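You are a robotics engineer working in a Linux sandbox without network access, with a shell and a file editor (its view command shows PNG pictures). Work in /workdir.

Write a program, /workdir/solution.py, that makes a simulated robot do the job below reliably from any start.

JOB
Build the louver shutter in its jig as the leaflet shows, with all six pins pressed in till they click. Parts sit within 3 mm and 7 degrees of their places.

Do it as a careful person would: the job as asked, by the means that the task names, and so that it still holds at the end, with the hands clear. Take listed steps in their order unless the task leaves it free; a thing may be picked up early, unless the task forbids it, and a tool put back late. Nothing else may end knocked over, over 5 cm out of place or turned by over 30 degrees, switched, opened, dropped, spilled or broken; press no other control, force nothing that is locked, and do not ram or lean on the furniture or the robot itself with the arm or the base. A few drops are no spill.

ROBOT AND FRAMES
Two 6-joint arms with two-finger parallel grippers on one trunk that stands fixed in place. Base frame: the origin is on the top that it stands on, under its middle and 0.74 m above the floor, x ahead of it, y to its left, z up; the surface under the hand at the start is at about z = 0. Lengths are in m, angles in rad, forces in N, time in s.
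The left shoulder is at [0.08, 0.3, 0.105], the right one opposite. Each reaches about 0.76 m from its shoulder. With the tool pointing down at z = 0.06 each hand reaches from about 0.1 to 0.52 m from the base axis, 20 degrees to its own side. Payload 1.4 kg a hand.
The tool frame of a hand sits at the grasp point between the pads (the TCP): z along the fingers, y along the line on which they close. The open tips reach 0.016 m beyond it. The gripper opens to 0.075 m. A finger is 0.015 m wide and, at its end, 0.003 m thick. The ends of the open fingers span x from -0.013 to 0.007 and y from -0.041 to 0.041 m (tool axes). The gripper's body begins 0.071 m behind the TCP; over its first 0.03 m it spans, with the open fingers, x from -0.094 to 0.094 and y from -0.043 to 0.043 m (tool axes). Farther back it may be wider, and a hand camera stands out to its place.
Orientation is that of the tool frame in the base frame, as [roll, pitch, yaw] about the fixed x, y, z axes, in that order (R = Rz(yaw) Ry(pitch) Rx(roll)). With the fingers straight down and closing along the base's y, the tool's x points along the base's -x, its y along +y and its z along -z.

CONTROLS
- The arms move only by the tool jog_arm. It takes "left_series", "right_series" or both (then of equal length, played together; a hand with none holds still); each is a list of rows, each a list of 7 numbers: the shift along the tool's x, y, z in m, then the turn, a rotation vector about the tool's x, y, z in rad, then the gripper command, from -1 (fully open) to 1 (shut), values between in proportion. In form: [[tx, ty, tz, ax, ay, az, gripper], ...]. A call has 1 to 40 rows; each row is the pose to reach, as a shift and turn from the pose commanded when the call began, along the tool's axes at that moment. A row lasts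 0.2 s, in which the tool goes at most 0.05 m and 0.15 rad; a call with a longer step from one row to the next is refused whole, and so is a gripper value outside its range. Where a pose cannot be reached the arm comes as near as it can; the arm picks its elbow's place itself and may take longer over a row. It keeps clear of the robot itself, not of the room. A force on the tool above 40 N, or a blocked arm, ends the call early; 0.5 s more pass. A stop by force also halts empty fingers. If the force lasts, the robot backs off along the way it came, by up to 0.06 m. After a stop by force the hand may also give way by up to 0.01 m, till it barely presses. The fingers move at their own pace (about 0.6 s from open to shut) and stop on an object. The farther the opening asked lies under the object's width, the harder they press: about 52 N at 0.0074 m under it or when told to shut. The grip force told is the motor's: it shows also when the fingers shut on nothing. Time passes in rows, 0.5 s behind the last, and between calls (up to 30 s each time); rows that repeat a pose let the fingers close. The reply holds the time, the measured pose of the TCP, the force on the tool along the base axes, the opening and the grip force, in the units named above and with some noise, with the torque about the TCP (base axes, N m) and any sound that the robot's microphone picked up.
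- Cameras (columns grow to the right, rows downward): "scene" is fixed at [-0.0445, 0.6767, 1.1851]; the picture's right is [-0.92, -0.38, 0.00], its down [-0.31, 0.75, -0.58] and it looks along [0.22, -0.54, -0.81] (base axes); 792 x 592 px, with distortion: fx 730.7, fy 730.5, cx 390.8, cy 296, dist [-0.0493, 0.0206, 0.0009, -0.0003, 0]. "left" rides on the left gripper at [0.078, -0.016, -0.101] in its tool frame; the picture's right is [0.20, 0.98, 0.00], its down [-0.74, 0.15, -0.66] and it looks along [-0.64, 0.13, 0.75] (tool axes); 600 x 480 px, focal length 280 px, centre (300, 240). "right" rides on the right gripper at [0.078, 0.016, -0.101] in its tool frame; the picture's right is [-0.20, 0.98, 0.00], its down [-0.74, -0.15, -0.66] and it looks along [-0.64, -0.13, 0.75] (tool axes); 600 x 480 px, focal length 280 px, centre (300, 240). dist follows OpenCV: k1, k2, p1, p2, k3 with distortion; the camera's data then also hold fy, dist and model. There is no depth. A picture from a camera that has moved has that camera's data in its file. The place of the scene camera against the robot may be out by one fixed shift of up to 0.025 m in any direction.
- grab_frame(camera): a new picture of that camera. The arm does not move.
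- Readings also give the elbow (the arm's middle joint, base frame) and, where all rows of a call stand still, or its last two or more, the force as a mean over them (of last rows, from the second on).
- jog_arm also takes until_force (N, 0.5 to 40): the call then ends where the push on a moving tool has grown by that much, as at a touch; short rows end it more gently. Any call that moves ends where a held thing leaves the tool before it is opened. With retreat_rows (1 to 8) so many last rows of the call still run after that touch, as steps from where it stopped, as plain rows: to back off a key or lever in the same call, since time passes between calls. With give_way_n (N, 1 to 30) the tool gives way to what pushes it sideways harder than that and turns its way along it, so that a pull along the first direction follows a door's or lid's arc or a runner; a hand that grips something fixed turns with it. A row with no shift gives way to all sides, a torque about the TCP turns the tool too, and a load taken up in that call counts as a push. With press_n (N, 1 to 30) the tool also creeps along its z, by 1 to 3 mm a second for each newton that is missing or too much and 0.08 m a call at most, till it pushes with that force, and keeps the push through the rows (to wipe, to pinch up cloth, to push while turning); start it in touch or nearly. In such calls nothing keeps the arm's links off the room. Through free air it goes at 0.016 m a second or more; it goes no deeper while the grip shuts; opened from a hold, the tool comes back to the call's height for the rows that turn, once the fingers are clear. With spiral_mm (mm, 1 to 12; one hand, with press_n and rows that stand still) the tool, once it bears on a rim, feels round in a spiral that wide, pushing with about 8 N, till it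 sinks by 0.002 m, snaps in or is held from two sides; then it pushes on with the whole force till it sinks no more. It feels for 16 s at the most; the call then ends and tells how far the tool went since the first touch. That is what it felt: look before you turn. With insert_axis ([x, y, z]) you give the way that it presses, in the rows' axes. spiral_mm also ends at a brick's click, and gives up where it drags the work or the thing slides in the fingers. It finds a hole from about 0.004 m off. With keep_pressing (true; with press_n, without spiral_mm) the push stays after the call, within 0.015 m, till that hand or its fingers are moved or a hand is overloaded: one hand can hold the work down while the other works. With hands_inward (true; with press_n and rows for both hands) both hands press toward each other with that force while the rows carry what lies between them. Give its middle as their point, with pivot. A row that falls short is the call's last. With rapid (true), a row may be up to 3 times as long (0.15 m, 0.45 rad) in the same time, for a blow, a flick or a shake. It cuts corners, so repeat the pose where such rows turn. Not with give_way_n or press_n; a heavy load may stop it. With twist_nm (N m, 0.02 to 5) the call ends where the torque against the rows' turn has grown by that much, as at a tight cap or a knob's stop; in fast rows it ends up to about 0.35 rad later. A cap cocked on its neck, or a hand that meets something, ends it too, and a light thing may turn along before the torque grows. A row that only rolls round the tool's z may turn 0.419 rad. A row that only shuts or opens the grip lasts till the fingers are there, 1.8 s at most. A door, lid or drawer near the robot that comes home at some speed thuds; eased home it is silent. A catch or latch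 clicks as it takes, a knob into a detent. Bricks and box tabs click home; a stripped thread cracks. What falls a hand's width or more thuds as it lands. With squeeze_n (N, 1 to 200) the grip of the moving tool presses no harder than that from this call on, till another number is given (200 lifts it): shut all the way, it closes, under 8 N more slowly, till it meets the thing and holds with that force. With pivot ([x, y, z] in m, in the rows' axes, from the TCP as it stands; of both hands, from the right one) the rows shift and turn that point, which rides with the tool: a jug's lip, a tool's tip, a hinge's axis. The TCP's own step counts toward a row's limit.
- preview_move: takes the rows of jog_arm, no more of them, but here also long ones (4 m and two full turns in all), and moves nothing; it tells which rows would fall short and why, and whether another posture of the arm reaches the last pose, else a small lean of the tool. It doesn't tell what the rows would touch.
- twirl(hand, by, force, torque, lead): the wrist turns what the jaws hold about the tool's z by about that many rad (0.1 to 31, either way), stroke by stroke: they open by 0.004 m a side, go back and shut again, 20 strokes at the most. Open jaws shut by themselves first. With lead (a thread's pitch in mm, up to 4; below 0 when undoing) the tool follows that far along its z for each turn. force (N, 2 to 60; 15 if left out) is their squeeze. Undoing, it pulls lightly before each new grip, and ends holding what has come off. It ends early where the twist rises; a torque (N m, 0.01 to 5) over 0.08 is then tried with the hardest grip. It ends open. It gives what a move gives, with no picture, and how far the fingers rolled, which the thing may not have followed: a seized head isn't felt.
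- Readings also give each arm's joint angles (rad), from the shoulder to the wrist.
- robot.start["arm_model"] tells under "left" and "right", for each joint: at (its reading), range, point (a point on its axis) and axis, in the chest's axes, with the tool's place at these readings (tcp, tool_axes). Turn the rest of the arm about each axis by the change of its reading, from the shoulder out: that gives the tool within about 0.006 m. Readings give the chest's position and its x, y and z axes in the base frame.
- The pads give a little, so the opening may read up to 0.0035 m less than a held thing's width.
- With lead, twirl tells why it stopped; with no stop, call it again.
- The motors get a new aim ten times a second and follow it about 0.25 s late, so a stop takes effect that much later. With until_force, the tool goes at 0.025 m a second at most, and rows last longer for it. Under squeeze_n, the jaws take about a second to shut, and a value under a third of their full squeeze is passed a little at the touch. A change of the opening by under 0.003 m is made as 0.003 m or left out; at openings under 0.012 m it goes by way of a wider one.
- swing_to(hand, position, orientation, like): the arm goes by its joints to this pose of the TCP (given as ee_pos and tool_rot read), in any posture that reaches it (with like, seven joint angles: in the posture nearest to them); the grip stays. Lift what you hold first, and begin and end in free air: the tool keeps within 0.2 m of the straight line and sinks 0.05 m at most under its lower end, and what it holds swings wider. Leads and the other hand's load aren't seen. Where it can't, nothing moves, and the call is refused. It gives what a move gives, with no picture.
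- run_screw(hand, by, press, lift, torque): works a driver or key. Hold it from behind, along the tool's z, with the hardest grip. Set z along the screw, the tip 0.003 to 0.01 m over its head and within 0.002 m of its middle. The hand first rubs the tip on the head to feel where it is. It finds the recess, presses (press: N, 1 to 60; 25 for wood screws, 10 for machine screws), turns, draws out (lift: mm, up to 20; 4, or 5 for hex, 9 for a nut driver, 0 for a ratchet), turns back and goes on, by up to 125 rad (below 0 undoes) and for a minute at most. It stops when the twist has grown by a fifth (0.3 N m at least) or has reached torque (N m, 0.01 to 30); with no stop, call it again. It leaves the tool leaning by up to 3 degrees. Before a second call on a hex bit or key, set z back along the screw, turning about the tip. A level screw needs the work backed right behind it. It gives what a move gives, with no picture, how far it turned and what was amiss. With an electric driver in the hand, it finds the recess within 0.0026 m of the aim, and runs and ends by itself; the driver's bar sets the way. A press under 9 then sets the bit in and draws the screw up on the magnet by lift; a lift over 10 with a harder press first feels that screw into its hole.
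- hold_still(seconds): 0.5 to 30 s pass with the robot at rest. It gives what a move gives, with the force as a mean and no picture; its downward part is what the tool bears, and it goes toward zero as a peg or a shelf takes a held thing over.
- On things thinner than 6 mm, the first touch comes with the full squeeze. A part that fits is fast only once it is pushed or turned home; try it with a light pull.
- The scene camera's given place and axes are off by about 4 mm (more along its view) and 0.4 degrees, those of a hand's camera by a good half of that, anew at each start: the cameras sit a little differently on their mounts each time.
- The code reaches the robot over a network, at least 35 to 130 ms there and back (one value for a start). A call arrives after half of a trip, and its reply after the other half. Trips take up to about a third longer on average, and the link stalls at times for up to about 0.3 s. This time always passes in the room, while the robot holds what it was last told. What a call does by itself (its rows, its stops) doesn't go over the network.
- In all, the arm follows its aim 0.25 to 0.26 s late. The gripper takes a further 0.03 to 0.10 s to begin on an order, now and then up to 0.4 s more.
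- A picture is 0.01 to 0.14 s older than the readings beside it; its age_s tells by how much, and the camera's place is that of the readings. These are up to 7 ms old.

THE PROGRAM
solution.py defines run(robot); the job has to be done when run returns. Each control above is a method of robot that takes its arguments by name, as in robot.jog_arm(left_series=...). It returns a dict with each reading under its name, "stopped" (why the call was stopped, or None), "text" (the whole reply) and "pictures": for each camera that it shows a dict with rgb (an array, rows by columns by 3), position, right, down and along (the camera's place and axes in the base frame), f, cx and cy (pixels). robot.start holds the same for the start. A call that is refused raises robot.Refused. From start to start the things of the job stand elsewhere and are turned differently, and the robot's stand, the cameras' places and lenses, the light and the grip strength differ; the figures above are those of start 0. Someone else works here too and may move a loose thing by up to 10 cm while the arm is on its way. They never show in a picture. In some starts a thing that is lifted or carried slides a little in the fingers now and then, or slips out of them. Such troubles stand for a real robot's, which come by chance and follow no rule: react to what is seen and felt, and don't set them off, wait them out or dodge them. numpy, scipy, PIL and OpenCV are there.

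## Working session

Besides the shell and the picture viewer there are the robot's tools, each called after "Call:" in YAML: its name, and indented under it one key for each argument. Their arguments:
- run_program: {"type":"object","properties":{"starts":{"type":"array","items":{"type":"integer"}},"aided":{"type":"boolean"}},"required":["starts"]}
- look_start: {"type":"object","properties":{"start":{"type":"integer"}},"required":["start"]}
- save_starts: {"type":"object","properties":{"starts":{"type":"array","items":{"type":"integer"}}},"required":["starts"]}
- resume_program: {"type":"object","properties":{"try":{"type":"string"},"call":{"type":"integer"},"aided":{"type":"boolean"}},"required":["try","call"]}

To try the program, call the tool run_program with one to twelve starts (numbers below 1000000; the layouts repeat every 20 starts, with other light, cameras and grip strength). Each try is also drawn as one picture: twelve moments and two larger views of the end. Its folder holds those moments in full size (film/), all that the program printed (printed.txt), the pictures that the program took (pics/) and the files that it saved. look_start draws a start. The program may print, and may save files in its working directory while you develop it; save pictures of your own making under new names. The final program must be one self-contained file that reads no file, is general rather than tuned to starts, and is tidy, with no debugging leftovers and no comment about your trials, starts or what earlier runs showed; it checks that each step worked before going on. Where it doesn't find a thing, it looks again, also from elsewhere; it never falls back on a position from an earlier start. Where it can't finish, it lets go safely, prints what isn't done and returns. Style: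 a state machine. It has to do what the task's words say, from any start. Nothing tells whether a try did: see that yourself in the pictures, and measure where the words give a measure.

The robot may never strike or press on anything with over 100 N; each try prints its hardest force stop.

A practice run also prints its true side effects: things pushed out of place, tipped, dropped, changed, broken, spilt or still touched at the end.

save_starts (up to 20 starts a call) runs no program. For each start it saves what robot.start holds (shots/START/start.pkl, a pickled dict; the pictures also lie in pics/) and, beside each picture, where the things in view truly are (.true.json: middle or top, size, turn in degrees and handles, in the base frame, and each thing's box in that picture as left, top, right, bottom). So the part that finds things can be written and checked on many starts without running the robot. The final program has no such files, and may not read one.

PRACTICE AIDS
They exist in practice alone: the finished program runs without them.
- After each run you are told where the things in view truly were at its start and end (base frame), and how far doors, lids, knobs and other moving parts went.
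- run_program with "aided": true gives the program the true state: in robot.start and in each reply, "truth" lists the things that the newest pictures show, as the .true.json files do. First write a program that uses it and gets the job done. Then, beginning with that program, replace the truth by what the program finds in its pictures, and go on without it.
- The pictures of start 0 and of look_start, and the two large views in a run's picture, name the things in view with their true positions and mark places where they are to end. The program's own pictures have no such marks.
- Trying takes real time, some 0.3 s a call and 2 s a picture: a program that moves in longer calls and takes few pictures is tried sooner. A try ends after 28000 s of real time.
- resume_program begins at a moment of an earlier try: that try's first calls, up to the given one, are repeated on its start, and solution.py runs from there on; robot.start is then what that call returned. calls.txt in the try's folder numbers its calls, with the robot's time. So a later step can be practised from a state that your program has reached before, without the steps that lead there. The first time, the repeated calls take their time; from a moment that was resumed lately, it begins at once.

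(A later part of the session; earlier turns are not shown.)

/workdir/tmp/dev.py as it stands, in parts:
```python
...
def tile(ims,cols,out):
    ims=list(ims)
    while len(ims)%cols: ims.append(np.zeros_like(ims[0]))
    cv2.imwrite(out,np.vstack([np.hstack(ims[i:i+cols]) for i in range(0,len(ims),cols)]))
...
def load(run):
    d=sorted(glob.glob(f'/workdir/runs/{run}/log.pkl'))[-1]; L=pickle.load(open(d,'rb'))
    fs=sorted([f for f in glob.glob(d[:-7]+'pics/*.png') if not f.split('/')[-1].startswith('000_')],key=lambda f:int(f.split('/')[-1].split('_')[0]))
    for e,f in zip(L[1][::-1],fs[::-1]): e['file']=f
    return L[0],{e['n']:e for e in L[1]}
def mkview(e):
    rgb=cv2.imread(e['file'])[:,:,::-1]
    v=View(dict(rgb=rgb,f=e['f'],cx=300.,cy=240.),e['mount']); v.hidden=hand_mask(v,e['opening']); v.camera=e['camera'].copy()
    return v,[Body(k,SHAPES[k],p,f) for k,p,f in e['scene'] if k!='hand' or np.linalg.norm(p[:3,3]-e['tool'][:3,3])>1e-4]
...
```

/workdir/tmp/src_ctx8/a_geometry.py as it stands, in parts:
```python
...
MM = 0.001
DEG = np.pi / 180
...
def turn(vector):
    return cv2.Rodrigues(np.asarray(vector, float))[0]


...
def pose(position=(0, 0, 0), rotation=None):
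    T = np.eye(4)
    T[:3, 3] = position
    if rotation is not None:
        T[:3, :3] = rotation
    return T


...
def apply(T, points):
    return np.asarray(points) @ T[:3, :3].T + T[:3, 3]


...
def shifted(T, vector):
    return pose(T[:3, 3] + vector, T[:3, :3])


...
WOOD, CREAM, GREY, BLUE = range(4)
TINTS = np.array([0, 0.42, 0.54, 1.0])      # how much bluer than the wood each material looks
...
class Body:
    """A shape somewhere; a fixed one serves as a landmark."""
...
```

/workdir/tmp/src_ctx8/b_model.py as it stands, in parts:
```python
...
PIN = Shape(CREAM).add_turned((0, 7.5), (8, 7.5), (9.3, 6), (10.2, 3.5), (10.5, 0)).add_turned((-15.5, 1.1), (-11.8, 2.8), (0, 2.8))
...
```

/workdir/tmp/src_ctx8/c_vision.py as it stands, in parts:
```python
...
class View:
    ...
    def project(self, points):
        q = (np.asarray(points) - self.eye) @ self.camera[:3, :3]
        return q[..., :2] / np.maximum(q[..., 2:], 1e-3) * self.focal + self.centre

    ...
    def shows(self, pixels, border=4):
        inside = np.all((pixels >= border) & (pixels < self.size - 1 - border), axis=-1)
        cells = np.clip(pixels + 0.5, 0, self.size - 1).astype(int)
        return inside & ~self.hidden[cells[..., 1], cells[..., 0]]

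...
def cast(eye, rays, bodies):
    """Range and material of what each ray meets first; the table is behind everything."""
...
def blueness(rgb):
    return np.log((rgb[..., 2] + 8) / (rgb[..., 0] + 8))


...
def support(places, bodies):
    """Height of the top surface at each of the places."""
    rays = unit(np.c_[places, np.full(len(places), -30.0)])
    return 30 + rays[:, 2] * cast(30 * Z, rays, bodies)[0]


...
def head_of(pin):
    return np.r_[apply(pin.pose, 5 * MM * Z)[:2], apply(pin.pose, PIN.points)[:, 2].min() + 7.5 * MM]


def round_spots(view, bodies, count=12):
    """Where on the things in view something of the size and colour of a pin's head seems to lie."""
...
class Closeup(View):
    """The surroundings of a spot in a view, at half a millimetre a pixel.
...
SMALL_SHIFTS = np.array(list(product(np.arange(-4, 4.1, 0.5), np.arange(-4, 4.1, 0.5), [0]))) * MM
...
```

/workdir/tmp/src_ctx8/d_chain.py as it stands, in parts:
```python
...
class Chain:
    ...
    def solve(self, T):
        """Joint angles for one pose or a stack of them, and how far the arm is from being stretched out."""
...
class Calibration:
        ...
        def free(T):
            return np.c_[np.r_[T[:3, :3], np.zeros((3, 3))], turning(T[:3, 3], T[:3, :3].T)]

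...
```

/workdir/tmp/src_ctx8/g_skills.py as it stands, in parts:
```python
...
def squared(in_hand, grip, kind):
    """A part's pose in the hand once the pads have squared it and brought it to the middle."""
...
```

```bash
cd /workdir/tmp; export OMP_NUM_THREADS=1; cat > newclose.py <<'E'
def grain_of(image):
    """The direction of an image's edges as a doubled angle, so that it is the same for either sign; its length is their steepness squared."""
    across, down = (cv2.Sobel(image, cv2.CV_32F, *order, scale=1 / 8).reshape(*image.shape[:2], -1) for order in ((1, 0), (0, 1)))
    return np.stack([across ** 2 - down ** 2, 2 * across * down], -1).mean(2)

class Closeup2(Closeup):
    def __init__(self, view, spot, bodies, m0=0.02, blur=1.2):
        super().__init__(view, spot, bodies)
        rays = self.rays(np.indices(self.size).T); pixels = view.project(view.eye + rays)
        reach, expected = (a.reshape(self.size) for a in cast(view.eye, rays.reshape(-1, 3), bodies))
        known = cv2.morphologyEx(np.uint8(expected), cv2.MORPH_GRADIENT, np.ones((5, 5))) > 0
        known |= cv2.dilate(np.uint8(np.abs(cv2.Laplacian(np.float32(reach), cv2.CV_32F)) > 0.15 * MM), np.ones((3, 3))) > 0
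        grain = grain_of(np.log(self.rgb + 8))
        size = np.linalg.norm(grain, axis=2, keepdims=True)
        self.grains=[cv2.GaussianBlur(np.float32(grain / (size + m0 ** 2) * (self.told * ~known)[..., None]), None, blur) for m0,blur in ((0.012,1.0),(0.025,1.0))]
        g2=grain/(size+cv2.GaussianBlur(size,None,3)[...,None]+0.008**2)
        self.grains.append(cv2.GaussianBlur(np.float32(g2*(self.told * ~known)[..., None]), None, 1.0))

    def support_for(self, guess, shifts):
        mask = np.zeros(self.size, np.uint8)
        for hull in PIN.hulls:
            cv2.fillConvexPoly(mask, cv2.convexHull(np.int32(8 * self.project(apply(guess, hull)))), 1, shift=3)
        cells = np.rint(self.project(guess[:3, 3] + shifts) - self.project(guess[:3, 3])).astype(int).clip(-12, 12) + 12
        inside, rim = (np.float32(a[12:-12, 12:-12] / mask.sum()) for a in (mask, cv2.dilate(mask, np.ones((13, 13))) - mask))
        contour = grain_of(cv2.GaussianBlur(np.float32(mask), None, 0.9))[12:-12, 12:-12]
        contour = contour / np.linalg.norm(contour, axis=2).sum()
        return [cv2.matchTemplate(image, pattern, cv2.TM_CCORR)[cells[:, 1], cells[:, 0]]
                            for image, pattern in [(self.cream, inside), (np.maximum(self.cream, 0), rim), (self.told, inside)]+[(g,contour) for g in self.grains]]
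E
cat > pb1.py <<'E'
from dev import *
exec(open('newclose.py').read())
B=pickle.load(open('pinbench.pkl','rb'))
def pin_poses(head):
    for rise, lower, step in ((0, 0, 15), (25, -0.5, 30), (51, 0.4, 15), (90, 2, 360)):
        for heading in range(0, 360, step):
            R = turn(heading * DEG * Z) @ turn(-(90 + rise) * DEG * Y)
            yield pose(head - lower * MM * Z - 5 * MM * R[:, 2], R)
rng=np.random.default_rng(0); out=[]
SH=SMALL_SHIFTS
def feats(v,head,around):
    c=Closeup2(v,head,around); return np.array([c.support_for(g,SH) for g in pin_poses(head)],np.float16)
part=int(sys.argv[1])
for run,searches,pins in B[part::2]:
    t=time.time(); SV=[mkview(e)[0] for e in searches[:5]]
    around=[b for b in mkview(searches[0])[1] if b.kind not in('hand','pin')]
    heads=[head_of(Body('pin',PIN,p[0])) for p in pins]
    late=[np.linalg.norm(h-x)<0.03 for h in heads for x in []]
    for (T,sights,n),h in zip(pins,heads):
        head=np.r_[h[:2]+rng.uniform(-2,2,2)*MM,support(h[None,:2],around)[0]+7.5*MM]
        if abs(head[2]-h[2])>2*MM: head[2]=h[2]
        sv=[v for v in SV if v.shows(v.project(head)) and np.linalg.norm(head-v.eye)<0.33]
        F=[feats(v,head,around) for v in sv+[mkview(e)[0] for e in sights[:6]]]
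        out.append(dict(run=run,n=n,T=T,head=head,ns=len(sv),F=F,G=np.array(list(pin_poses(head))),true=True))
    if run in ('022_start0','023_start20','023_start21','023_start23','023_start24','023_start28','023_start30','023_start38'):
        done=[]
        for k,v in enumerate(SV[:4]):
            for head in round_spots(v,around)[:7]:
                if min(np.linalg.norm(head-h) for h in heads)<0.03 or any(np.linalg.norm(head-d)<0.01 for d in done): continue
                done.append(head)
                sv=[w for w in SV[:k+1] if w is v or w.shows(w.project(head)) and np.linalg.norm(head-w.eye)<0.36]
                out.append(dict(run=run,n=searches[k]['n'],head=head,ns=len(sv),F=[feats(w,head,around) for w in sv],G=np.array(list(pin_poses(head))),true=False))
    print(run,len(out),'%.0f s'%(time.time()-t),flush=True)
pickle.dump(out,open(f'pb{part}.pkl','wb'))
E
(python3 pb1.py 0 & python3 pb1.py 1; wait); ls -la pb0.pkl pb1.pkl
```

```text
022_start1 7 14 s
022_start6 11 6 s
022_start0 22 25 s
022_start5 27 8 s
022_start9 20 16 s
022_start7 35 18 s
023_start21 40 23 s
023_start20 52 16 s
023_start24 60 23 s
023_start23 74 21 s
023_start27 76 3 s
023_start28 75 18 s
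023_start34 82 16 s
023_start30 96 25 s
023_start38 119 20 s
-rw-r--r-- 1 agent agent 62949043 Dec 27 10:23 pb0.pkl
-rw-r--r-- 1 agent agent 53556985 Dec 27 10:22 pb1.pkl
```

```bash
cd /workdir/tmp; export OMP_NUM_THREADS=1; cat > pb2.py <<'E'
from dev import *
D=pickle.load(open('pb0.pkl','rb'))+pickle.load(open('pb1.pkl','rb'))
def fit(F,G,a,b,k,pen=0.08,alone=0.15):
    F=np.float32(F)  # view, guess, feat, shift
    cream=a*(F[:,:,0]-F[:,:,1])+b*F[:,:,3+k]; told=F[:,:,2]
    together=np.minimum(cream.sum(0)/(told.sum(0)+0.2),0.2+(cream[-1]+0.3)/(told[-1]+0.3))
    score=np.maximum(together,cream[-1]/(told[-1]+0.2)-alone)-pen*(G[:,2,2]<-0.3)[:,None]
    g,s=np.unravel_index(score.argmax(),score.shape)
    return score[g,s],shifted(G[g],SMALL_SHIFTS[s])
def test(*p,verbose=False,**kw):
    e0,e1,s0,s1,fp=[],[],[],[],[]
    for d in D:
        if not d['true']:
            fp.append(fit(d['F'],d['G'],*p,**kw)[0])
            if verbose and fp[-1]>0.3: print('FP',d['run'],d['n'],d['head']/MM,'%.2f'%fp[-1])
            continue
        for m in range(max(d['ns'],1),len(d['F'])+1):
            s,P=fit(d['F'][:m][-5:] if m>d['ns'] else d['F'][:m],d['G'],*p,**kw); err=np.degrees(np.arccos(np.clip(P[:3,2]@d['T'][:3,2],-1,1)))
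            (e0 if m==d['ns'] else e1).append(err); (s0 if m==d['ns'] else s1).append(s)
            if verbose and (err>20 or s<0.35): print(d['run'],d['n'],m,d['ns'],d['head']/MM,'err %.0f score %.2f'%(err,s),P[:3,2],d['T'][:3,2])
    e0,e1=np.array(e0),np.array(e1)
    print(p,kw,'search bad %d/%d'%((e0>20).sum(),len(e0)),'sight bad %d/%d'%((e1>20).sum(),len(e1)),'scores',np.percentile(s0,[3,10,50]),np.percentile(s1,[0,3,10,50]),'fp',np.sort(fp)[::-1][[0,2,5,10,20]])
if __name__=='__main__':
    test(1,0,0)
    for k in range(3):
        for a,b in ((0,2),(0.3,1.5),(0.5,1),(0.7,0.7)): test(a,b,k,pen=0.04)
E
python3 pb2.py
```

```text
(1, 0, 0) {} search bad 15/87 sight bad 9/219 scores [-0.704 -0.146  0.622] [-0.061  0.384  0.47   0.664] fp [ 0.     0.    -0.181 -0.424 -0.693]
(0, 2, 0) {'pen': 0.04} search bad 15/87 sight bad 34/219 scores [0.109 0.438 0.937] [0.309 0.589 0.742 1.042] fp [1.164 0.813 0.559 0.526 0.49 ]
(0.3, 1.5, 0) {'pen': 0.04} search bad 16/87 sight bad 27/219 scores [-0.128  0.236  0.878] [0.14  0.6   0.681 0.972] fp [0.777 0.446 0.2   0.157 0.126]
(0.5, 1, 0) {'pen': 0.04} search bad 16/87 sight bad 24/219 scores [-0.293  0.092  0.765] [0.038 0.494 0.586 0.843] fp [ 0.419  0.134  0.    -0.08  -0.144]
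(0.7, 0.7, 0) {'pen': 0.04} search bad 14/87 sight bad 19/219 scores [-0.466 -0.005  0.754] [-0.017  0.492  0.592  0.82 ] fp [ 0.192  0.     0.    -0.237 -0.378]
(0, 2, 1) {'pen': 0.04} search bad 18/87 sight bad 32/219 scores [0.047 0.4   0.861] [0.267 0.539 0.672 0.985] fp [1.083 0.713 0.476 0.439 0.375]
(0.3, 1.5, 1) {'pen': 0.04} search bad 15/87 sight bad 26/219 scores [-0.166  0.225  0.815] [0.109 0.536 0.633 0.925] fp [0.715 0.377 0.142 0.081 0.046]
(0.5, 1, 1) {'pen': 0.04} search bad 16/87 sight bad 22/219 scores [-0.317  0.085  0.725] [0.033 0.466 0.564 0.809] fp [ 0.377  0.094  0.    -0.131 -0.202]
(0.7, 0.7, 1) {'pen': 0.04} search bad 14/87 sight bad 19/219 scores [-0.477 -0.006  0.73 ] [-0.021  0.474  0.576  0.795] fp [ 0.159  0.     0.    -0.25  -0.409]
(0, 2, 2) {'pen': 0.04} search bad 15/87 sight bad 24/219 scores [0.102 0.245 0.526] [0.16  0.315 0.366 0.583] fp [0.42  0.311 0.246 0.219 0.205]
(0.3, 1.5, 2) {'pen': 0.04} search bad 15/87 sight bad 21/219 scores [-0.14   0.119  0.567] [0.025 0.326 0.411 0.631] fp [ 0.212  0.064  0.    -0.051 -0.083]
(0.5, 1, 2) {'pen': 0.04} search bad 16/87 sight bad 18/219 scores [-0.315  0.035  0.562] [-0.021  0.325  0.401  0.614] fp [ 0.057  0.     0.    -0.188 -0.286]
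(0.7, 0.7, 2) {'pen': 0.04} search bad 15/87 sight bad 13/219 scores [-0.481 -0.031  0.606] [-0.044  0.367  0.456  0.661] fp [ 0.     0.    -0.026 -0.271 -0.455]
```

```bash
cd /workdir/tmp; export OMP_NUM_THREADS=1; python3 - <<'E'
from pb2 import *
test(1,0,0,verbose=True)
test(0.5,1.5,2,verbose=True,pen=0.04)
E
```

```text
022_start5 134 1 1 [  16.006 -469.116   21.57 ] err 26 score -0.16 [-0.866  0.5    0.   ] [-0.998  0.062 -0.003]
022_start5 167 1 1 [ 182.54  -436.891   29.339] err 21 score 0.29 [ 0.966 -0.259  0.   ] [ 0.808 -0.589  0.005]
022_start7 229 2 2 [ 278.526 -380.113    7.5  ] err 174 score -0.26 [-0.5   -0.866  0.   ] [ 0.414  0.91  -0.018]
022_start7 229 4 2 [ 278.526 -380.113    7.5  ] err 10 score 0.32 [0.259 0.966 0.   ] [ 0.414  0.91  -0.018]
022_start7 256 2 2 [ 218.44  -492.681    7.5  ] err 10 score -0.57 [-0.866 -0.5    0.   ] [-0.771 -0.634  0.054]
022_start7 256 4 2 [ 218.44  -492.681    7.5  ] err 6 score 0.34 [-0.707 -0.707  0.   ] [-0.771 -0.634  0.054]
022_start7 367 1 1 [ 220.159 -238.538   19.5  ] err 43 score -0.68 [0.707 0.707 0.   ] [ 0.996  0.036 -0.087]
023_start30 387 3 3 [ 110.562 -404.292   19.5  ] err 55 score -0.12 [0.966 0.259 0.   ] [0.335 0.942 0.024]
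022_start1 353 1 1 [ 185.592 -102.463   19.5  ] err 59 score -0.55 [-0.707  0.707  0.   ] [-0.968 -0.246  0.043]
022_start1 482 2 2 [ 180.735 -460.214    7.5  ] err 81 score 0.59 [ 0.259 -0.966  0.   ] [-0.912 -0.404  0.065]
022_start1 482 3 2 [ 180.735 -460.214    7.5  ] err 94 score 0.59 [-0.  0. -1.] [-0.912 -0.404  0.065]
022_start1 482 4 2 [ 180.735 -460.214    7.5  ] err 94 score 0.57 [-0.  0. -1.] [-0.912 -0.404  0.065]
022_start1 482 5 2 [ 180.735 -460.214    7.5  ] err 129 score 0.56 [0.259 0.966 0.   ] [-0.912 -0.404  0.065]
022_start1 482 6 2 [ 180.735 -460.214    7.5  ] err 129 score 0.58 [0.259 0.966 0.   ] [-0.912 -0.404  0.065]
022_start6 152 4 2 [  71.953 -446.267   29.415] err 155 score 0.41 [0. 1. 0.] [-0.423 -0.906  0.035]
022_start6 229 1 0 [  18.33  -437.389   33.836] err 11 score -0.06 [-0.966  0.259  0.   ] [-0.902  0.431  0.008]
022_start9 170 2 2 [ 124.294 -218.964   19.5  ] err 65 score -0.76 [ 0.707 -0.707  0.   ] [ 0.935  0.348 -0.074]
022_start9 376 2 2 [ 176.995 -200.614   19.5  ] err 81 score -0.73 [-0.5    0.866  0.   ] [-0.931 -0.363  0.047]
023_start21 360 2 2 [  28.257 -478.151    7.5  ] err 2 score 0.12 [-0.866  0.5    0.   ] [-0.878  0.478  0.021]
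023_start21 393 2 2 [ 105.93  -448.193   19.5  ] err 171 score -0.14 [0.5   0.866 0.   ] [-0.352 -0.936  0.005]
023_start21 430 3 3 [ 227.434 -414.715   19.5  ] err 1 score -0.13 [-0.259  0.966  0.   ] [-0.267  0.964  0.017]
023_start21 466 3 3 [ -37.585 -465.776    7.5  ] err 1 score 0.15 [-0.966 -0.259  0.   ] [-0.963 -0.268 -0.009]
023_start24 389 1 1 [  50.    -473.535    7.5  ] err 47 score 0.54 [-0.966  0.259  0.   ] [-0.851 -0.525  0.006]
023_start34 473 2 2 [ 263.293 -434.145    7.5  ] err 52 score 0.63 [-0.629  0.    -0.777] [-0.965  0.264 -0.011]
023_start34 473 3 2 [ 263.293 -434.145    7.5  ] err 52 score 0.68 [-0.629  0.    -0.777] [-0.965  0.264 -0.011]
023_start34 473 5 2 [ 263.293 -434.145    7.5  ] err 52 score 0.67 [-0.629  0.    -0.777] [-0.965  0.264 -0.011]
023_start34 557 1 1 [ -15.207 -221.685   19.5  ] err 91 score -0.74 [-0.707  0.707  0.   ] [ 0.006 -0.011 -1.   ]
023_start34 557 2 1 [ -15.207 -221.685   19.5  ] err 39 score 0.47 [ 0.608  0.163 -0.777] [ 0.006 -0.011 -1.   ]
023_start34 694 2 2 [ -68.96  -460.773    7.5  ] err 90 score 0.46 [-0. -1.  0.] [ 0.006 -0.005 -1.   ]
023_start34 694 3 2 [ -68.96  -460.773    7.5  ] err 39 score 0.56 [-0.163 -0.608 -0.777] [ 0.006 -0.005 -1.   ]
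023_start34 738 1 1 [  67.606 -368.542   19.5  ] err 60 score -0.50 [0.707 0.707 0.   ] [-0.259  0.966  0.   ]
023_start34 738 3 1 [  67.606 -368.542   19.5  ] err 0 score 0.26 [-0.259  0.966  0.   ] [-0.259  0.966  0.   ]
023_start34 738 4 1 [  67.606 -368.542   19.5  ] err 0 score 0.26 [-0.259  0.966  0.   ] [-0.259  0.966  0.   ]
(1, 0, 0) {} search bad 15/87 sight bad 9/219 scores [-0.704 -0.146  0.622] [-0.061  0.384  0.47   0.664] fp [ 0.     0.    -0.181 -0.424 -0.693]
022_start0 221 4 2 [ 221.581 -368.013   29.188] err 2 score 0.27 [ 0.966 -0.259  0.   ] [ 0.974 -0.224  0.015]
022_start5 134 1 1 [  16.006 -469.116   21.57 ] err 41 score 0.03 [-0.707  0.707  0.   ] [-0.998  0.062 -0.003]
022_start5 167 1 1 [ 182.54  -436.891   29.339] err 21 score 0.39 [ 0.966 -0.259  0.   ] [ 0.808 -0.589  0.005]
022_start7 229 2 2 [ 278.526 -380.113    7.5  ] err 144 score -0.14 [-0.866 -0.5    0.   ] [ 0.414  0.91  -0.018]
022_start7 229 4 2 [ 278.526 -380.113    7.5  ] err 174 score 0.36 [-0.5   -0.866  0.   ] [ 0.414  0.91  -0.018]
022_start7 256 2 2 [ 218.44  -492.681    7.5  ] err 10 score -0.26 [-0.866 -0.5    0.   ] [-0.771 -0.634  0.054]
022_start7 256 3 2 [ 218.44  -492.681    7.5  ] err 156 score 0.50 [ 0.785  0.453 -0.423] [-0.771 -0.634  0.054]
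022_start7 256 4 2 [ 218.44  -492.681    7.5  ] err 156 score 0.40 [ 0.785  0.453 -0.423] [-0.771 -0.634  0.054]
022_start7 316 3 3 [ 128.461 -424.391   19.5  ] err 130 score 0.62 [ 0.445 -0.445 -0.777] [-0.577  0.816  0.032]
022_start7 316 6 3 [ 128.461 -424.391   19.5  ] err 131 score 0.69 [ 0.315 -0.545 -0.777] [-0.577  0.816  0.032]
022_start7 367 1 1 [ 220.159 -238.538   19.5  ] err 152 score -0.31 [-0.866 -0.5    0.   ] [ 0.996  0.036 -0.087]
023_start23 403 1 1 [ 220.265 -407.058   19.5  ] err 130 score 0.79 [ 0.608 -0.163 -0.777] [-0.926  0.377  0.022]
023_start23 403 2 1 [ 220.265 -407.058   19.5  ] err 130 score 0.83 [ 0.545 -0.315 -0.777] [-0.926  0.377  0.022]
023_start23 403 3 1 [ 220.265 -407.058   19.5  ] err 130 score 0.84 [ 0.545 -0.315 -0.777] [-0.926  0.377  0.022]
023_start23 481 2 2 [ 236.011 -321.404   19.5  ] err 28 score 0.60 [-0.453 -0.785 -0.423] [-0.644 -0.765  0.023]
023_start23 481 3 2 [ 236.011 -321.404   19.5  ] err 28 score 0.56 [-0.453 -0.785 -0.423] [-0.644 -0.765  0.023]
023_start30 387 3 3 [ 110.562 -404.292   19.5  ] err 5 score 0.23 [0.259 0.966 0.   ] [0.335 0.942 0.024]
023_start38 402 1 1 [ 237.301 -443.584   19.5  ] err 154 score 0.72 [ 0.785 -0.453 -0.423] [-0.773  0.634  0.02 ]
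023_start38 402 2 1 [ 237.301 -443.584   19.5  ] err 130 score 0.81 [ 0.445 -0.445 -0.777] [-0.773  0.634  0.02 ]
023_start38 402 3 1 [ 237.301 -443.584   19.5  ] err 130 score 0.84 [ 0.445 -0.445 -0.777] [-0.773  0.634  0.02 ]
022_start1 353 1 1 [ 185.592 -102.463   19.5  ] err 136 score -0.27 [ 0.866 -0.5    0.   ] [-0.968 -0.246  0.043]
022_start1 482 2 2 [ 180.735 -460.214    7.5  ] err 94 score 0.60 [-0.  0. -1.] [-0.912 -0.404  0.065]
022_start1 482 3 2 [ 180.735 -460.214    7.5  ] err 94 score 0.65 [-0.  0. -1.] [-0.912 -0.404  0.065]
022_start1 482 4 2 [ 180.735 -460.214    7.5  ] err 94 score 0.65 [-0.  0. -1.] [-0.912 -0.404  0.065]
022_start1 482 5 2 [ 180.735 -460.214    7.5  ] err 94 score 0.58 [-0.  0. -1.] [-0.912 -0.404  0.065]
022_start6 229 1 0 [  18.33  -437.389   33.836] err 26 score -0.00 [-1.  0.  0.] [-0.902  0.431  0.008]
022_start9 170 2 2 [ 124.294 -218.964   19.5  ] err 95 score -0.33 [ 0.259 -0.966  0.   ] [ 0.935  0.348 -0.074]
022_start9 376 2 2 [ 176.995 -200.614   19.5  ] err 81 score -0.31 [-0.5    0.866  0.   ] [-0.931 -0.363  0.047]
022_start9 376 3 2 [ 176.995 -200.614   19.5  ] err 131 score 0.53 [ 0.608  0.163 -0.777] [-0.931 -0.363  0.047]
022_start9 376 4 2 [ 176.995 -200.614   19.5  ] err 131 score 0.60 [ 0.608  0.163 -0.777] [-0.931 -0.363  0.047]
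023_start21 360 2 2 [  28.257 -478.151    7.5  ] err 2 score 0.34 [-0.866  0.5    0.   ] [-0.878  0.478  0.021]
023_start21 393 2 2 [ 105.93  -448.193   19.5  ] err 59 score 0.12 [ 0.163 -0.608 -0.777] [-0.352 -0.936  0.005]
023_start21 393 3 2 [ 105.93  -448.193   19.5  ] err 51 score 0.48 [-0.163 -0.608 -0.777] [-0.352 -0.936  0.005]
023_start21 393 4 2 [ 105.93  -448.193   19.5  ] err 51 score 0.49 [-0.163 -0.608 -0.777] [-0.352 -0.936  0.005]
023_start21 430 3 3 [ 227.434 -414.715   19.5  ] err 1 score 0.18 [-0.259  0.966  0.   ] [-0.267  0.964  0.017]
023_start24 389 1 1 [  50.    -473.535    7.5  ] err 99 score 0.62 [ 0.445 -0.445 -0.777] [-0.851 -0.525  0.006]
023_start34 473 2 2 [ 263.293 -434.145    7.5  ] err 52 score 0.87 [-0.629  0.    -0.777] [-0.965  0.264 -0.011]
023_start34 473 3 2 [ 263.293 -434.145    7.5  ] err 52 score 0.83 [-0.629  0.    -0.777] [-0.965  0.264 -0.011]
023_start34 473 4 2 [ 263.293 -434.145    7.5  ] err 52 score 0.74 [-0.629  0.    -0.777] [-0.965  0.264 -0.011]
023_start34 473 5 2 [ 263.293 -434.145    7.5  ] err 52 score 0.82 [-0.629  0.    -0.777] [-0.965  0.264 -0.011]
023_start34 473 6 2 [ 263.293 -434.145    7.5  ] err 52 score 0.80 [-0.629  0.    -0.777] [-0.965  0.264 -0.011]
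023_start34 557 1 1 [ -15.207 -221.685   19.5  ] err 90 score -0.26 [0.966 0.259 0.   ] [ 0.006 -0.011 -1.   ]
023_start34 557 2 1 [ -15.207 -221.685   19.5  ] err 39 score 0.62 [ 0.545  0.315 -0.777] [ 0.006 -0.011 -1.   ]
023_start34 738 1 1 [  67.606 -368.542   19.5  ] err 45 score -0.18 [0.5   0.866 0.   ] [-0.259  0.966  0.   ]
023_start34 738 3 1 [  67.606 -368.542   19.5  ] err 0 score 0.31 [-0.259  0.966  0.   ] [-0.259  0.966  0.   ]
023_start34 738 4 1 [  67.606 -368.542   19.5  ] err 0 score 0.32 [-0.259  0.966  0.   ] [-0.259  0.966  0.   ]
(0.5, 1.5, 2) {'pen': 0.04} search bad 17/87 sight bad 22/219 scores [-0.288  0.082  0.685] [-0.     0.431  0.521  0.766] fp [ 0.15   0.     0.    -0.186 -0.235]
```

```bash
cd /workdir/tmp; export OMP_NUM_THREADS=1; rm -f a.png; cat > w4.py <<'E'
from dev import *
cases=[('023_start38',(566,581,586,602),(254,-291,8)),('023_start34',(455,458,469),(263,-434,8)),('023_start34',(633,683),(-69,-461,8)),('023_start30',(582,),(-6,-458,7.5))]
B=pickle.load(open('pinbench.pkl','rb'))
items=[]
for run,ns,h in cases:
    V=load(run)[1]; items+=[(V[n],np.array(h)*MM) for n in ns]
for run,se,pins in B:
    for T,sights,n in pins:
        if (run,n) in (('022_start7',229),('022_start7',256),('022_start1',482),('023_start21',360),('023_start24',389),('023_start21',466)): items.append((sights[-1],head_of(Body('pin',PIN,T))))
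ims=[]
for e,head in items:
    v,S=mkview(e); around=[b for b in S if b.kind not in('hand','pin')]
    c=Closeup(v,head,around)
    rays = c.rays(np.indices(c.size).T); pixels = v.project(v.eye + rays)
    reach, expected = (a.reshape(c.size) for a in cast(v.eye, rays.reshape(-1, 3), around))
    bare=cv2.erode(np.uint8((expected==GREY)&v.shows(pixels,1)),np.ones((5,5)))>0
    tint, light = blueness(c.rgb), np.log(c.rgb[..., 1] + 8)
    r=np.linalg.norm(np.indices(c.size).T-60,axis=2)
    sc=np.full((120,120,3),255,np.uint8); l0,t0=np.median(light[bare]),np.median(tint[bare])
    for m,col in ((bare&(r>14),(0,0,0)),(bare&(r<12),(0,0,255))):
        x=np.clip((light[m]-l0)*70+60,0,119).astype(int); y=np.clip(60-(tint[m]-t0)*250,0,119).astype(int); sc[y,x]=col
    far=bare&(r>18); A=np.c_[np.ones(far.sum()),light[far]-l0]; w=np.ones(far.sum())
    for _ in range(5):
        k=np.linalg.solve(A.T@(A*w[:,None])+np.diag([0,0.002*len(w)]),A.T@(w*(tint[far]-t0))+np.array([0,0.002*len(w)*0.2])); w=1/(1+((tint[far]-t0-A@k)/0.02)**2)
    res=(k[0]+k[1]*(light-l0)-(tint-t0)); print('%.2f %.2f'%tuple(k),'pin residual %.3f'%np.median(res[bare&(r<12)]),'sd %.3f'%(1.5*np.median(np.abs(res[far]))))
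    g=lambda x:cv2.cvtColor(np.uint8(127+127*np.clip(x,-1,1)),cv2.COLOR_GRAY2BGR)
    ims.append(cv2.resize(np.vstack([c.rgb[:,:,::-1].astype(np.uint8),g(c.cream),g((res/0.04-1)*bare),sc]),None,fx=1.3,fy=1.3))
tile(ims,8,'a.png')
E
python3 w4.py
```

```text
0.03 0.29 pin residual 0.170 sd 0.023
0.00 0.26 pin residual 0.171 sd 0.020
0.01 0.31 pin residual 0.191 sd 0.033
0.00 0.28 pin residual 0.166 sd 0.015
0.01 0.21 pin residual 0.114 sd 0.015
0.03 0.24 pin residual 0.117 sd 0.024
-0.01 0.27 pin residual 0.196 sd 0.037
-0.01 0.14 pin residual 0.102 sd 0.028
0.02 0.36 pin residual 0.059 sd 0.025
-0.00 0.07 pin residual 0.092 sd 0.030
-0.04 0.18 pin residual 0.175 sd 0.028
-0.02 0.25 pin residual 0.139 sd 0.028
-0.02 0.30 pin residual 0.161 sd 0.023
0.00 0.13 pin residual 0.115 sd 0.034
-0.01 0.09 pin residual 0.083 sd 0.030
-0.05 0.26 pin residual 0.140 sd 0.033
```

View /workdir/tmp/a.png

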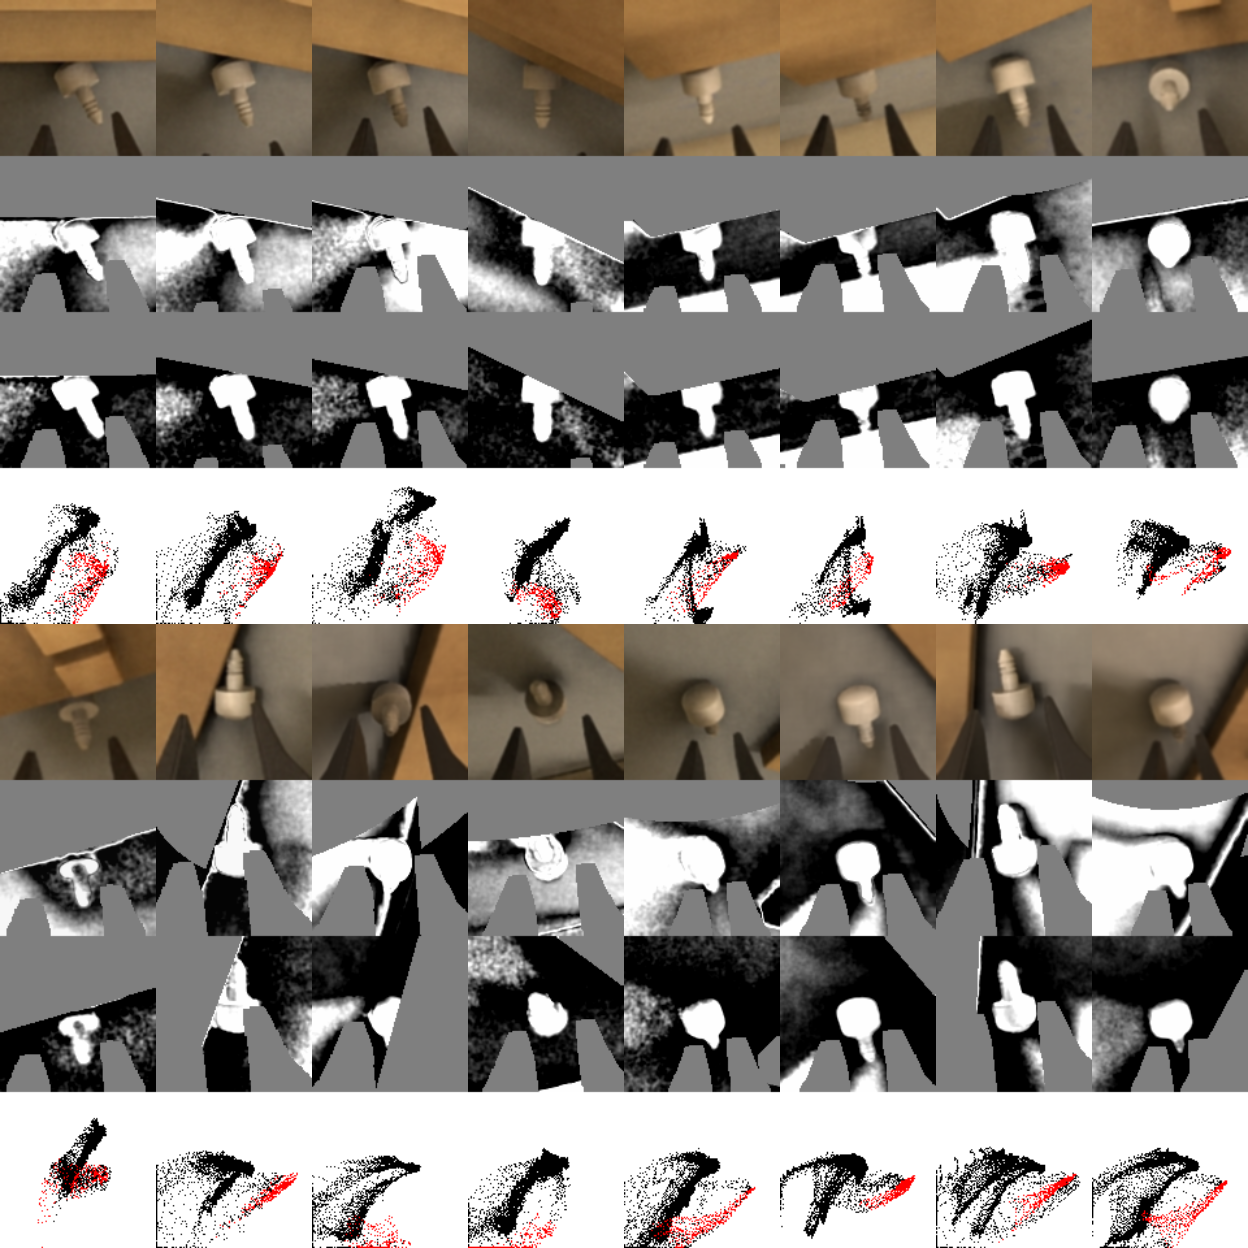

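```bash
cd /workdir/tmp; export OMP_NUM_THREADS=1; cat > newclose.py <<'E'
def grain_of(image):
    across, down = (cv2.Sobel(image, cv2.CV_32F, *order, scale=1 / 8).reshape(*image.shape[:2], -1) for order in ((1, 0), (0, 1)))
    return np.stack([across ** 2 - down ** 2, 2 * across * down], -1).mean(2)

class Closeup2(Closeup):
    def __init__(self, view, spot, bodies, m0=0.02, blur=1.2):
        super().__init__(view, spot, bodies)
        rays = self.rays(np.indices(self.size).T); pixels = view.project(view.eye + rays)
        reach, expected = (a.reshape(self.size) for a in cast(view.eye, rays.reshape(-1, 3), bodies))
        table, pale, hidden = (cv2.dilate(np.uint8(mask), np.ones((5, 5))) > 0
                               for mask in (expected == GREY, expected == CREAM, ~view.shows(pixels, 1)))
        tint, light = blueness(self.rgb), np.log(self.rgb[..., 1] + 8)
        self.creams=[self.cream]
        for mode in (0,1):
            cream = np.zeros(self.size)
            if np.mean(~hidden) > 0.2:
                cream = (0.3 - np.abs(tint - np.median((tint - TINTS[expected])[~hidden]) - 0.47)) / 0.1
                if np.any(table & ~hidden):
                    bare = ~hidden & (table if np.sum(~hidden & (expected == GREY)) < 50 else expected == GREY)
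                    def warm(s): w=s*light-tint; return w-np.median(w[bare])
                    w=warm(0.22) if mode==0 else min((warm(s) for s in (0.08,0.15,0.22,0.3)),key=lambda w:np.mean(np.minimum(np.abs(w[bare]),0.05)))
                    cream[table] = np.minimum(cream, w/0.045 - 1)[table]
            self.creams.append(np.float32(np.clip(cream, -1, 1)) * self.told)
        known = cv2.morphologyEx(np.uint8(expected), cv2.MORPH_GRADIENT, np.ones((5, 5))) > 0
        known |= cv2.dilate(np.uint8(np.abs(cv2.Laplacian(np.float32(reach), cv2.CV_32F)) > 0.15 * MM), np.ones((3, 3))) > 0
        grain = grain_of(np.log(self.rgb + 8))
        size = np.linalg.norm(grain, axis=2, keepdims=True)
        g2=grain/(size+cv2.GaussianBlur(size,None,3)[...,None]+0.008**2)
        self.free=np.float32(self.told*~known)
        self.grain=cv2.GaussianBlur(np.float32(g2*self.free[..., None]), None, 1.0)

    def support_for(self, guess, shifts):
        mask = np.zeros(self.size, np.uint8)
        for hull in PIN.hulls:
            cv2.fillConvexPoly(mask, cv2.convexHull(np.int32(8 * self.project(apply(guess, hull)))), 1, shift=3)
        cells = np.rint(self.project(guess[:3, 3] + shifts) - self.project(guess[:3, 3])).astype(int).clip(-12, 12) + 12
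        inside, rim = (np.float32(a[12:-12, 12:-12] / mask.sum()) for a in (mask, cv2.dilate(mask, np.ones((13, 13))) - mask))
        contour = grain_of(cv2.GaussianBlur(np.float32(mask), None, 0.9))[12:-12, 12:-12]/40
        L=np.linalg.norm(contour, axis=2)
        m=lambda image,pattern:cv2.matchTemplate(image, pattern, cv2.TM_CCORR)[cells[:, 1], cells[:, 0]]
        return [m(c,inside)-m(np.maximum(c,0),rim) for c in self.creams]+[m(self.told,inside),m(self.grain,contour),m(self.free,L)]
E
(python3 pb1.py 0 & python3 pb1.py 1; wait) >/dev/null; cat > pb2.py <<'E'
from dev import *
D=pickle.load(open('pb0.pkl','rb'))+pickle.load(open('pb1.pkl','rb'))
for d in D:
    if (d['run'],d['n'])==('023_start34',473): d['T']=pose(d['T'][:3,3],turn(0*Z)@turn(-141*DEG*Y))
    if (d['run'],d['n']) in (('022_start1',482),): d['T']=pose(d['T'][:3,3],turn(np.pi*Y))
def fit(F,G,k,a,b,tau,pen=0.08,alone=0.15):
    F=np.float32(F)  # view, guess, feat, shift
    cream=a*F[:,:,k]+b*(F[:,:,4]-tau*F[:,:,5]); told=F[:,:,3]
    together=np.minimum(cream.sum(0)/(told.sum(0)+0.2),0.2+(cream[-1]+0.3)/(told[-1]+0.3))
    score=np.maximum(together,cream[-1]/(told[-1]+0.2)-alone)-pen*(G[:,2,2]<-0.3)[:,None]
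    g,s=np.unravel_index(score.argmax(),score.shape)
    return score[g,s],shifted(G[g],SMALL_SHIFTS[s])
for d in D:
    if d['true']: d['moved']=d['ns'] and fit(d['F'][:d['ns']],d['G'],0,1,0,0)[0]<0
def test(*p,verbose=False,**kw):
    e0,e1,s0,s1,fp=[],[],[],[],[]
    for d in D:
        if not d['true']:
            fp.append(fit(d['F'],d['G'],*p,**kw)[0])
            if verbose and fp[-1]>0.3: print('FP',d['run'],d['n'],d['head']/MM,'%.2f'%fp[-1])
            continue
        for m in range(max(d['ns'],1)+d['moved'],len(d['F'])+1):
            s,P=fit(d['F'][d['ns']*d['moved']:m][-5:],d['G'],*p,**kw); err=np.degrees(np.arccos(np.clip(P[:3,2]@d['T'][:3,2],-1,1)))
            (e0 if m==d['ns'] else e1).append(err); (s0 if m==d['ns'] else s1).append(s)
            if verbose and (err>20 or s<0.35): print(d['run'],d['n'],m,d['ns'],d['moved'],d['head']/MM,'err %.0f score %.2f'%(err,s),P[:3,2],d['T'][:3,2])
    e0,e1=np.array(e0),np.array(e1)
    print(p,kw,'search bad %d/%d'%((e0>20).sum(),len(e0)),'sight bad %d/%d'%((e1>20).sum(),len(e1)),'scores',np.percentile(s0,[3,10,50]),np.percentile(s1,[0,3,10,50]),'fp',np.sort(fp)[::-1][[0,2,5,10,20]])
if __name__=='__main__':
    print(np.float32(D[0]['F'][0][:,5]).mean())
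    for k in range(3):
        for a,b,tau in ((1,0,0),(0.8,0.5,0),(0.8,0.5,0.15),(0.6,1,0.1)):
            for pen in (0.02,0.08): test(k,a,b,tau,pen=pen)
E
python3 pb2.py
```

```text
0.23257421
(0, 1, 0, 0) {'pen': 0.02} search bad 4/75 sight bad 16/219 scores [0.328 0.47  0.637] [-0.061  0.463  0.549  0.687] fp [ 0.     0.    -0.181 -0.424 -0.693]
(0, 1, 0, 0) {'pen': 0.08} search bad 4/75 sight bad 7/219 scores [0.306 0.462 0.636] [-0.061  0.451  0.536  0.678] fp [ 0.     0.    -0.181 -0.424 -0.693]
(0, 0.8, 0.5, 0) {'pen': 0.02} search bad 4/75 sight bad 10/219 scores [0.317 0.458 0.631] [-0.045  0.463  0.539  0.678] fp [ 0.     0.    -0.08  -0.318 -0.542]
(0, 0.8, 0.5, 0) {'pen': 0.08} search bad 2/75 sight bad 3/219 scores [0.317 0.45  0.631] [-0.049  0.445  0.516  0.67 ] fp [ 0.     0.    -0.08  -0.318 -0.542]
(0, 0.8, 0.5, 0.15) {'pen': 0.02} search bad 4/75 sight bad 13/219 scores [0.266 0.41  0.583] [-0.088  0.408  0.487  0.621] fp [ 0.     0.    -0.144 -0.373 -0.585]
(0, 0.8, 0.5, 0.15) {'pen': 0.08} search bad 2/75 sight bad 3/219 scores [0.266 0.408 0.583] [-0.101  0.393  0.467  0.615] fp [ 0.     0.    -0.144 -0.373 -0.585]
(0, 0.6, 1, 0.1) {'pen': 0.02} search bad 2/75 sight bad 7/219 scores [0.281 0.387 0.561] [-0.073  0.365  0.456  0.594] fp [ 0.     0.    -0.058 -0.279 -0.418]
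(0, 0.6, 1, 0.1) {'pen': 0.08} search bad 2/75 sight bad 3/219 scores [0.281 0.38  0.561] [-0.105  0.358  0.435  0.591] fp [ 0.     0.    -0.058 -0.285 -0.418]
(1, 1, 0, 0) {'pen': 0.02} search bad 7/75 sight bad 22/219 scores [0.328 0.444 0.636] [-0.035  0.462  0.543  0.7  ] fp [ 0.     0.    -0.181 -0.424 -0.693]
(1, 1, 0, 0) {'pen': 0.08} search bad 6/75 sight bad 7/219 scores [0.299 0.444 0.636] [-0.035  0.456  0.52   0.69 ] fp [ 0.     0.    -0.181 -0.424 -0.693]
(1, 0.8, 0.5, 0) {'pen': 0.02} search bad 4/75 sight bad 10/219 scores [0.317 0.449 0.631] [-0.029  0.455  0.517  0.689] fp [ 0.     0.    -0.08  -0.318 -0.542]
(1, 0.8, 0.5, 0) {'pen': 0.08} search bad 1/75 sight bad 4/219 scores [0.316 0.449 0.631] [-0.029  0.421  0.506  0.68 ] fp [ 0.     0.    -0.08  -0.318 -0.542]
(1, 0.8, 0.5, 0.15) {'pen': 0.02} search bad 4/75 sight bad 14/219 scores [0.266 0.4   0.58 ] [-0.08   0.4    0.473  0.635] fp [ 0.     0.    -0.144 -0.373 -0.587]
(1, 0.8, 0.5, 0.15) {'pen': 0.08} search bad 1/75 sight bad 4/219 scores [0.261 0.4   0.58 ] [-0.08   0.372  0.454  0.622] fp [ 0.     0.    -0.144 -0.373 -0.587]
(1, 0.6, 1, 0.1) {'pen': 0.02} search bad 3/75 sight bad 8/219 scores [0.261 0.386 0.559] [-0.069  0.373  0.439  0.597] fp [ 0.     0.    -0.058 -0.279 -0.418]
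(1, 0.6, 1, 0.1) {'pen': 0.08} search bad 2/75 sight bad 3/219 scores [0.261 0.386 0.559] [-0.091  0.349  0.423  0.592] fp [ 0.     0.    -0.058 -0.285 -0.418]
(2, 1, 0, 0) {'pen': 0.02} search bad 6/75 sight bad 28/219 scores [0.213 0.373 0.622] [-0.055  0.447  0.497  0.678] fp [ 0.     0.    -0.181 -0.424 -0.693]
(2, 1, 0, 0) {'pen': 0.08} search bad 5/75 sight bad 10/219 scores [0.192 0.37  0.618] [-0.055  0.41   0.473  0.669] fp [ 0.     0.    -0.181 -0.424 -0.693]
(2, 0.8, 0.5, 0) {'pen': 0.02} search bad 4/75 sight bad 15/219 scores [0.243 0.394 0.623] [-0.044  0.443  0.49   0.663] fp [ 0.     0.    -0.08  -0.318 -0.542]
(2, 0.8, 0.5, 0) {'pen': 0.08} search bad 2/75 sight bad 6/219 scores [0.208 0.394 0.623] [-0.045  0.408  0.479  0.654] fp [ 0.     0.    -0.08  -0.318 -0.542]
(2, 0.8, 0.5, 0.15) {'pen': 0.02} search bad 4/75 sight bad 19/219 scores [0.194 0.34  0.565] [-0.087  0.394  0.438  0.607] fp [ 0.     0.    -0.144 -0.373 -0.585]
(2, 0.8, 0.5, 0.15) {'pen': 0.08} search bad 2/75 sight bad 6/219 scores [0.158 0.34  0.565] [-0.096  0.365  0.424  0.592] fp [ 0.     0.    -0.144 -0.373 -0.585]
(2, 0.6, 1, 0.1) {'pen': 0.02} search bad 3/75 sight bad 8/219 scores [0.22  0.364 0.536] [-0.071  0.35   0.426  0.584] fp [ 0.     0.    -0.058 -0.279 -0.418]
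(2, 0.6, 1, 0.1) {'pen': 0.08} search bad 2/75 sight bad 3/219 scores [0.198 0.354 0.536] [-0.103  0.325  0.411  0.574] fp [ 0.     0.    -0.058 -0.285 -0.418]
```

```bash
cd /workdir/tmp; export OMP_NUM_THREADS=1; python3 - <<'E'
from pb2 import *
test(1,0.7,0.8,0,verbose=True,pen=0.08)
test(1,0.7,0.8,0,pen=0.06)
test(1,0.7,0.8,0,pen=0.11)
test(1,0.7,0.8,0,pen=0.08,alone=0.25)
test(1,0.7,0.8,-0.1,pen=0.08)
test(1,0.6,1.2,0,pen=0.08)
E
```

```text
022_start0 221 4 2 False [ 221.581 -368.013   29.188] err 2 score 0.32 [ 0.966 -0.259  0.   ] [ 0.974 -0.224  0.015]
022_start5 167 1 1 False [ 182.54  -436.891   29.339] err 21 score 0.33 [ 0.966 -0.259  0.   ] [ 0.808 -0.589  0.005]
023_start23 481 2 2 False [ 236.011 -321.404   19.5  ] err 28 score 0.54 [-0.453 -0.785 -0.423] [-0.644 -0.765  0.023]
022_start1 482 5 2 False [ 180.735 -460.214    7.5  ] err 90 score 0.48 [-0.866 -0.5    0.   ] [ 0.  0. -1.]
022_start1 482 6 2 False [ 180.735 -460.214    7.5  ] err 90 score 0.49 [-0.866 -0.5    0.   ] [ 0.  0. -1.]
022_start6 229 1 0 0 [  18.33  -437.389   33.836] err 11 score -0.03 [-0.966  0.259  0.   ] [-0.902  0.431  0.008]
023_start21 360 2 2 False [  28.257 -478.151    7.5  ] err 2 score 0.10 [-0.866  0.5    0.   ] [-0.878  0.478  0.021]
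023_start21 466 3 3 False [ -37.585 -465.776    7.5  ] err 1 score 0.16 [-0.966 -0.259  0.   ] [-0.963 -0.268 -0.009]
023_start28 466 1 1 False [ 234.144 -220.933   19.5  ] err 5 score 0.33 [0. 1. 0.] [-0.09   0.996  0.016]
023_start34 557 2 1 True [ -15.207 -221.685   19.5  ] err 39 score 0.57 [ 0.545  0.315 -0.777] [ 0.006 -0.011 -1.   ]
023_start34 694 2 2 False [ -68.96  -460.773    7.5  ] err 0 score 0.35 [-0.  0. -1.] [ 0.006 -0.005 -1.   ]
023_start34 694 3 2 False [ -68.96  -460.773    7.5  ] err 39 score 0.43 [-0.163 -0.608 -0.777] [ 0.006 -0.005 -1.   ]
(1, 0.7, 0.8, 0) {'pen': 0.08} search bad 2/75 sight bad 4/219 scores [0.331 0.461 0.638] [-0.026  0.422  0.506  0.69 ] fp [ 0.     0.    -0.019 -0.271 -0.455]
(1, 0.7, 0.8, 0) {'pen': 0.06} search bad 2/75 sight bad 4/219 scores [0.331 0.461 0.638] [-0.026  0.442  0.508  0.69 ] fp [ 0.     0.    -0.019 -0.271 -0.455]
(1, 0.7, 0.8, 0) {'pen': 0.11} search bad 2/75 sight bad 4/219 scores [0.32  0.461 0.638] [-0.026  0.4    0.497  0.682] fp [ 0.     0.    -0.019 -0.271 -0.455]
(1, 0.7, 0.8, 0) {'pen': 0.08, 'alone': 0.25} search bad 2/75 sight bad 4/219 scores [0.331 0.461 0.638] [-0.026  0.385  0.504  0.69 ] fp [ 0.     0.    -0.019 -0.271 -0.463]
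(1, 0.7, 0.8, -0.1) {'pen': 0.08} search bad 2/75 sight bad 3/219 scores [0.368 0.516 0.686] [0.029 0.476 0.556 0.745] fp [ 0.049  0.     0.    -0.219 -0.413]
(1, 0.6, 1.2, 0) {'pen': 0.08} search bad 2/75 sight bad 3/219 scores [0.343 0.494 0.681] [-0.023  0.45   0.521  0.716] fp [ 0.055  0.     0.    -0.226 -0.354]
```

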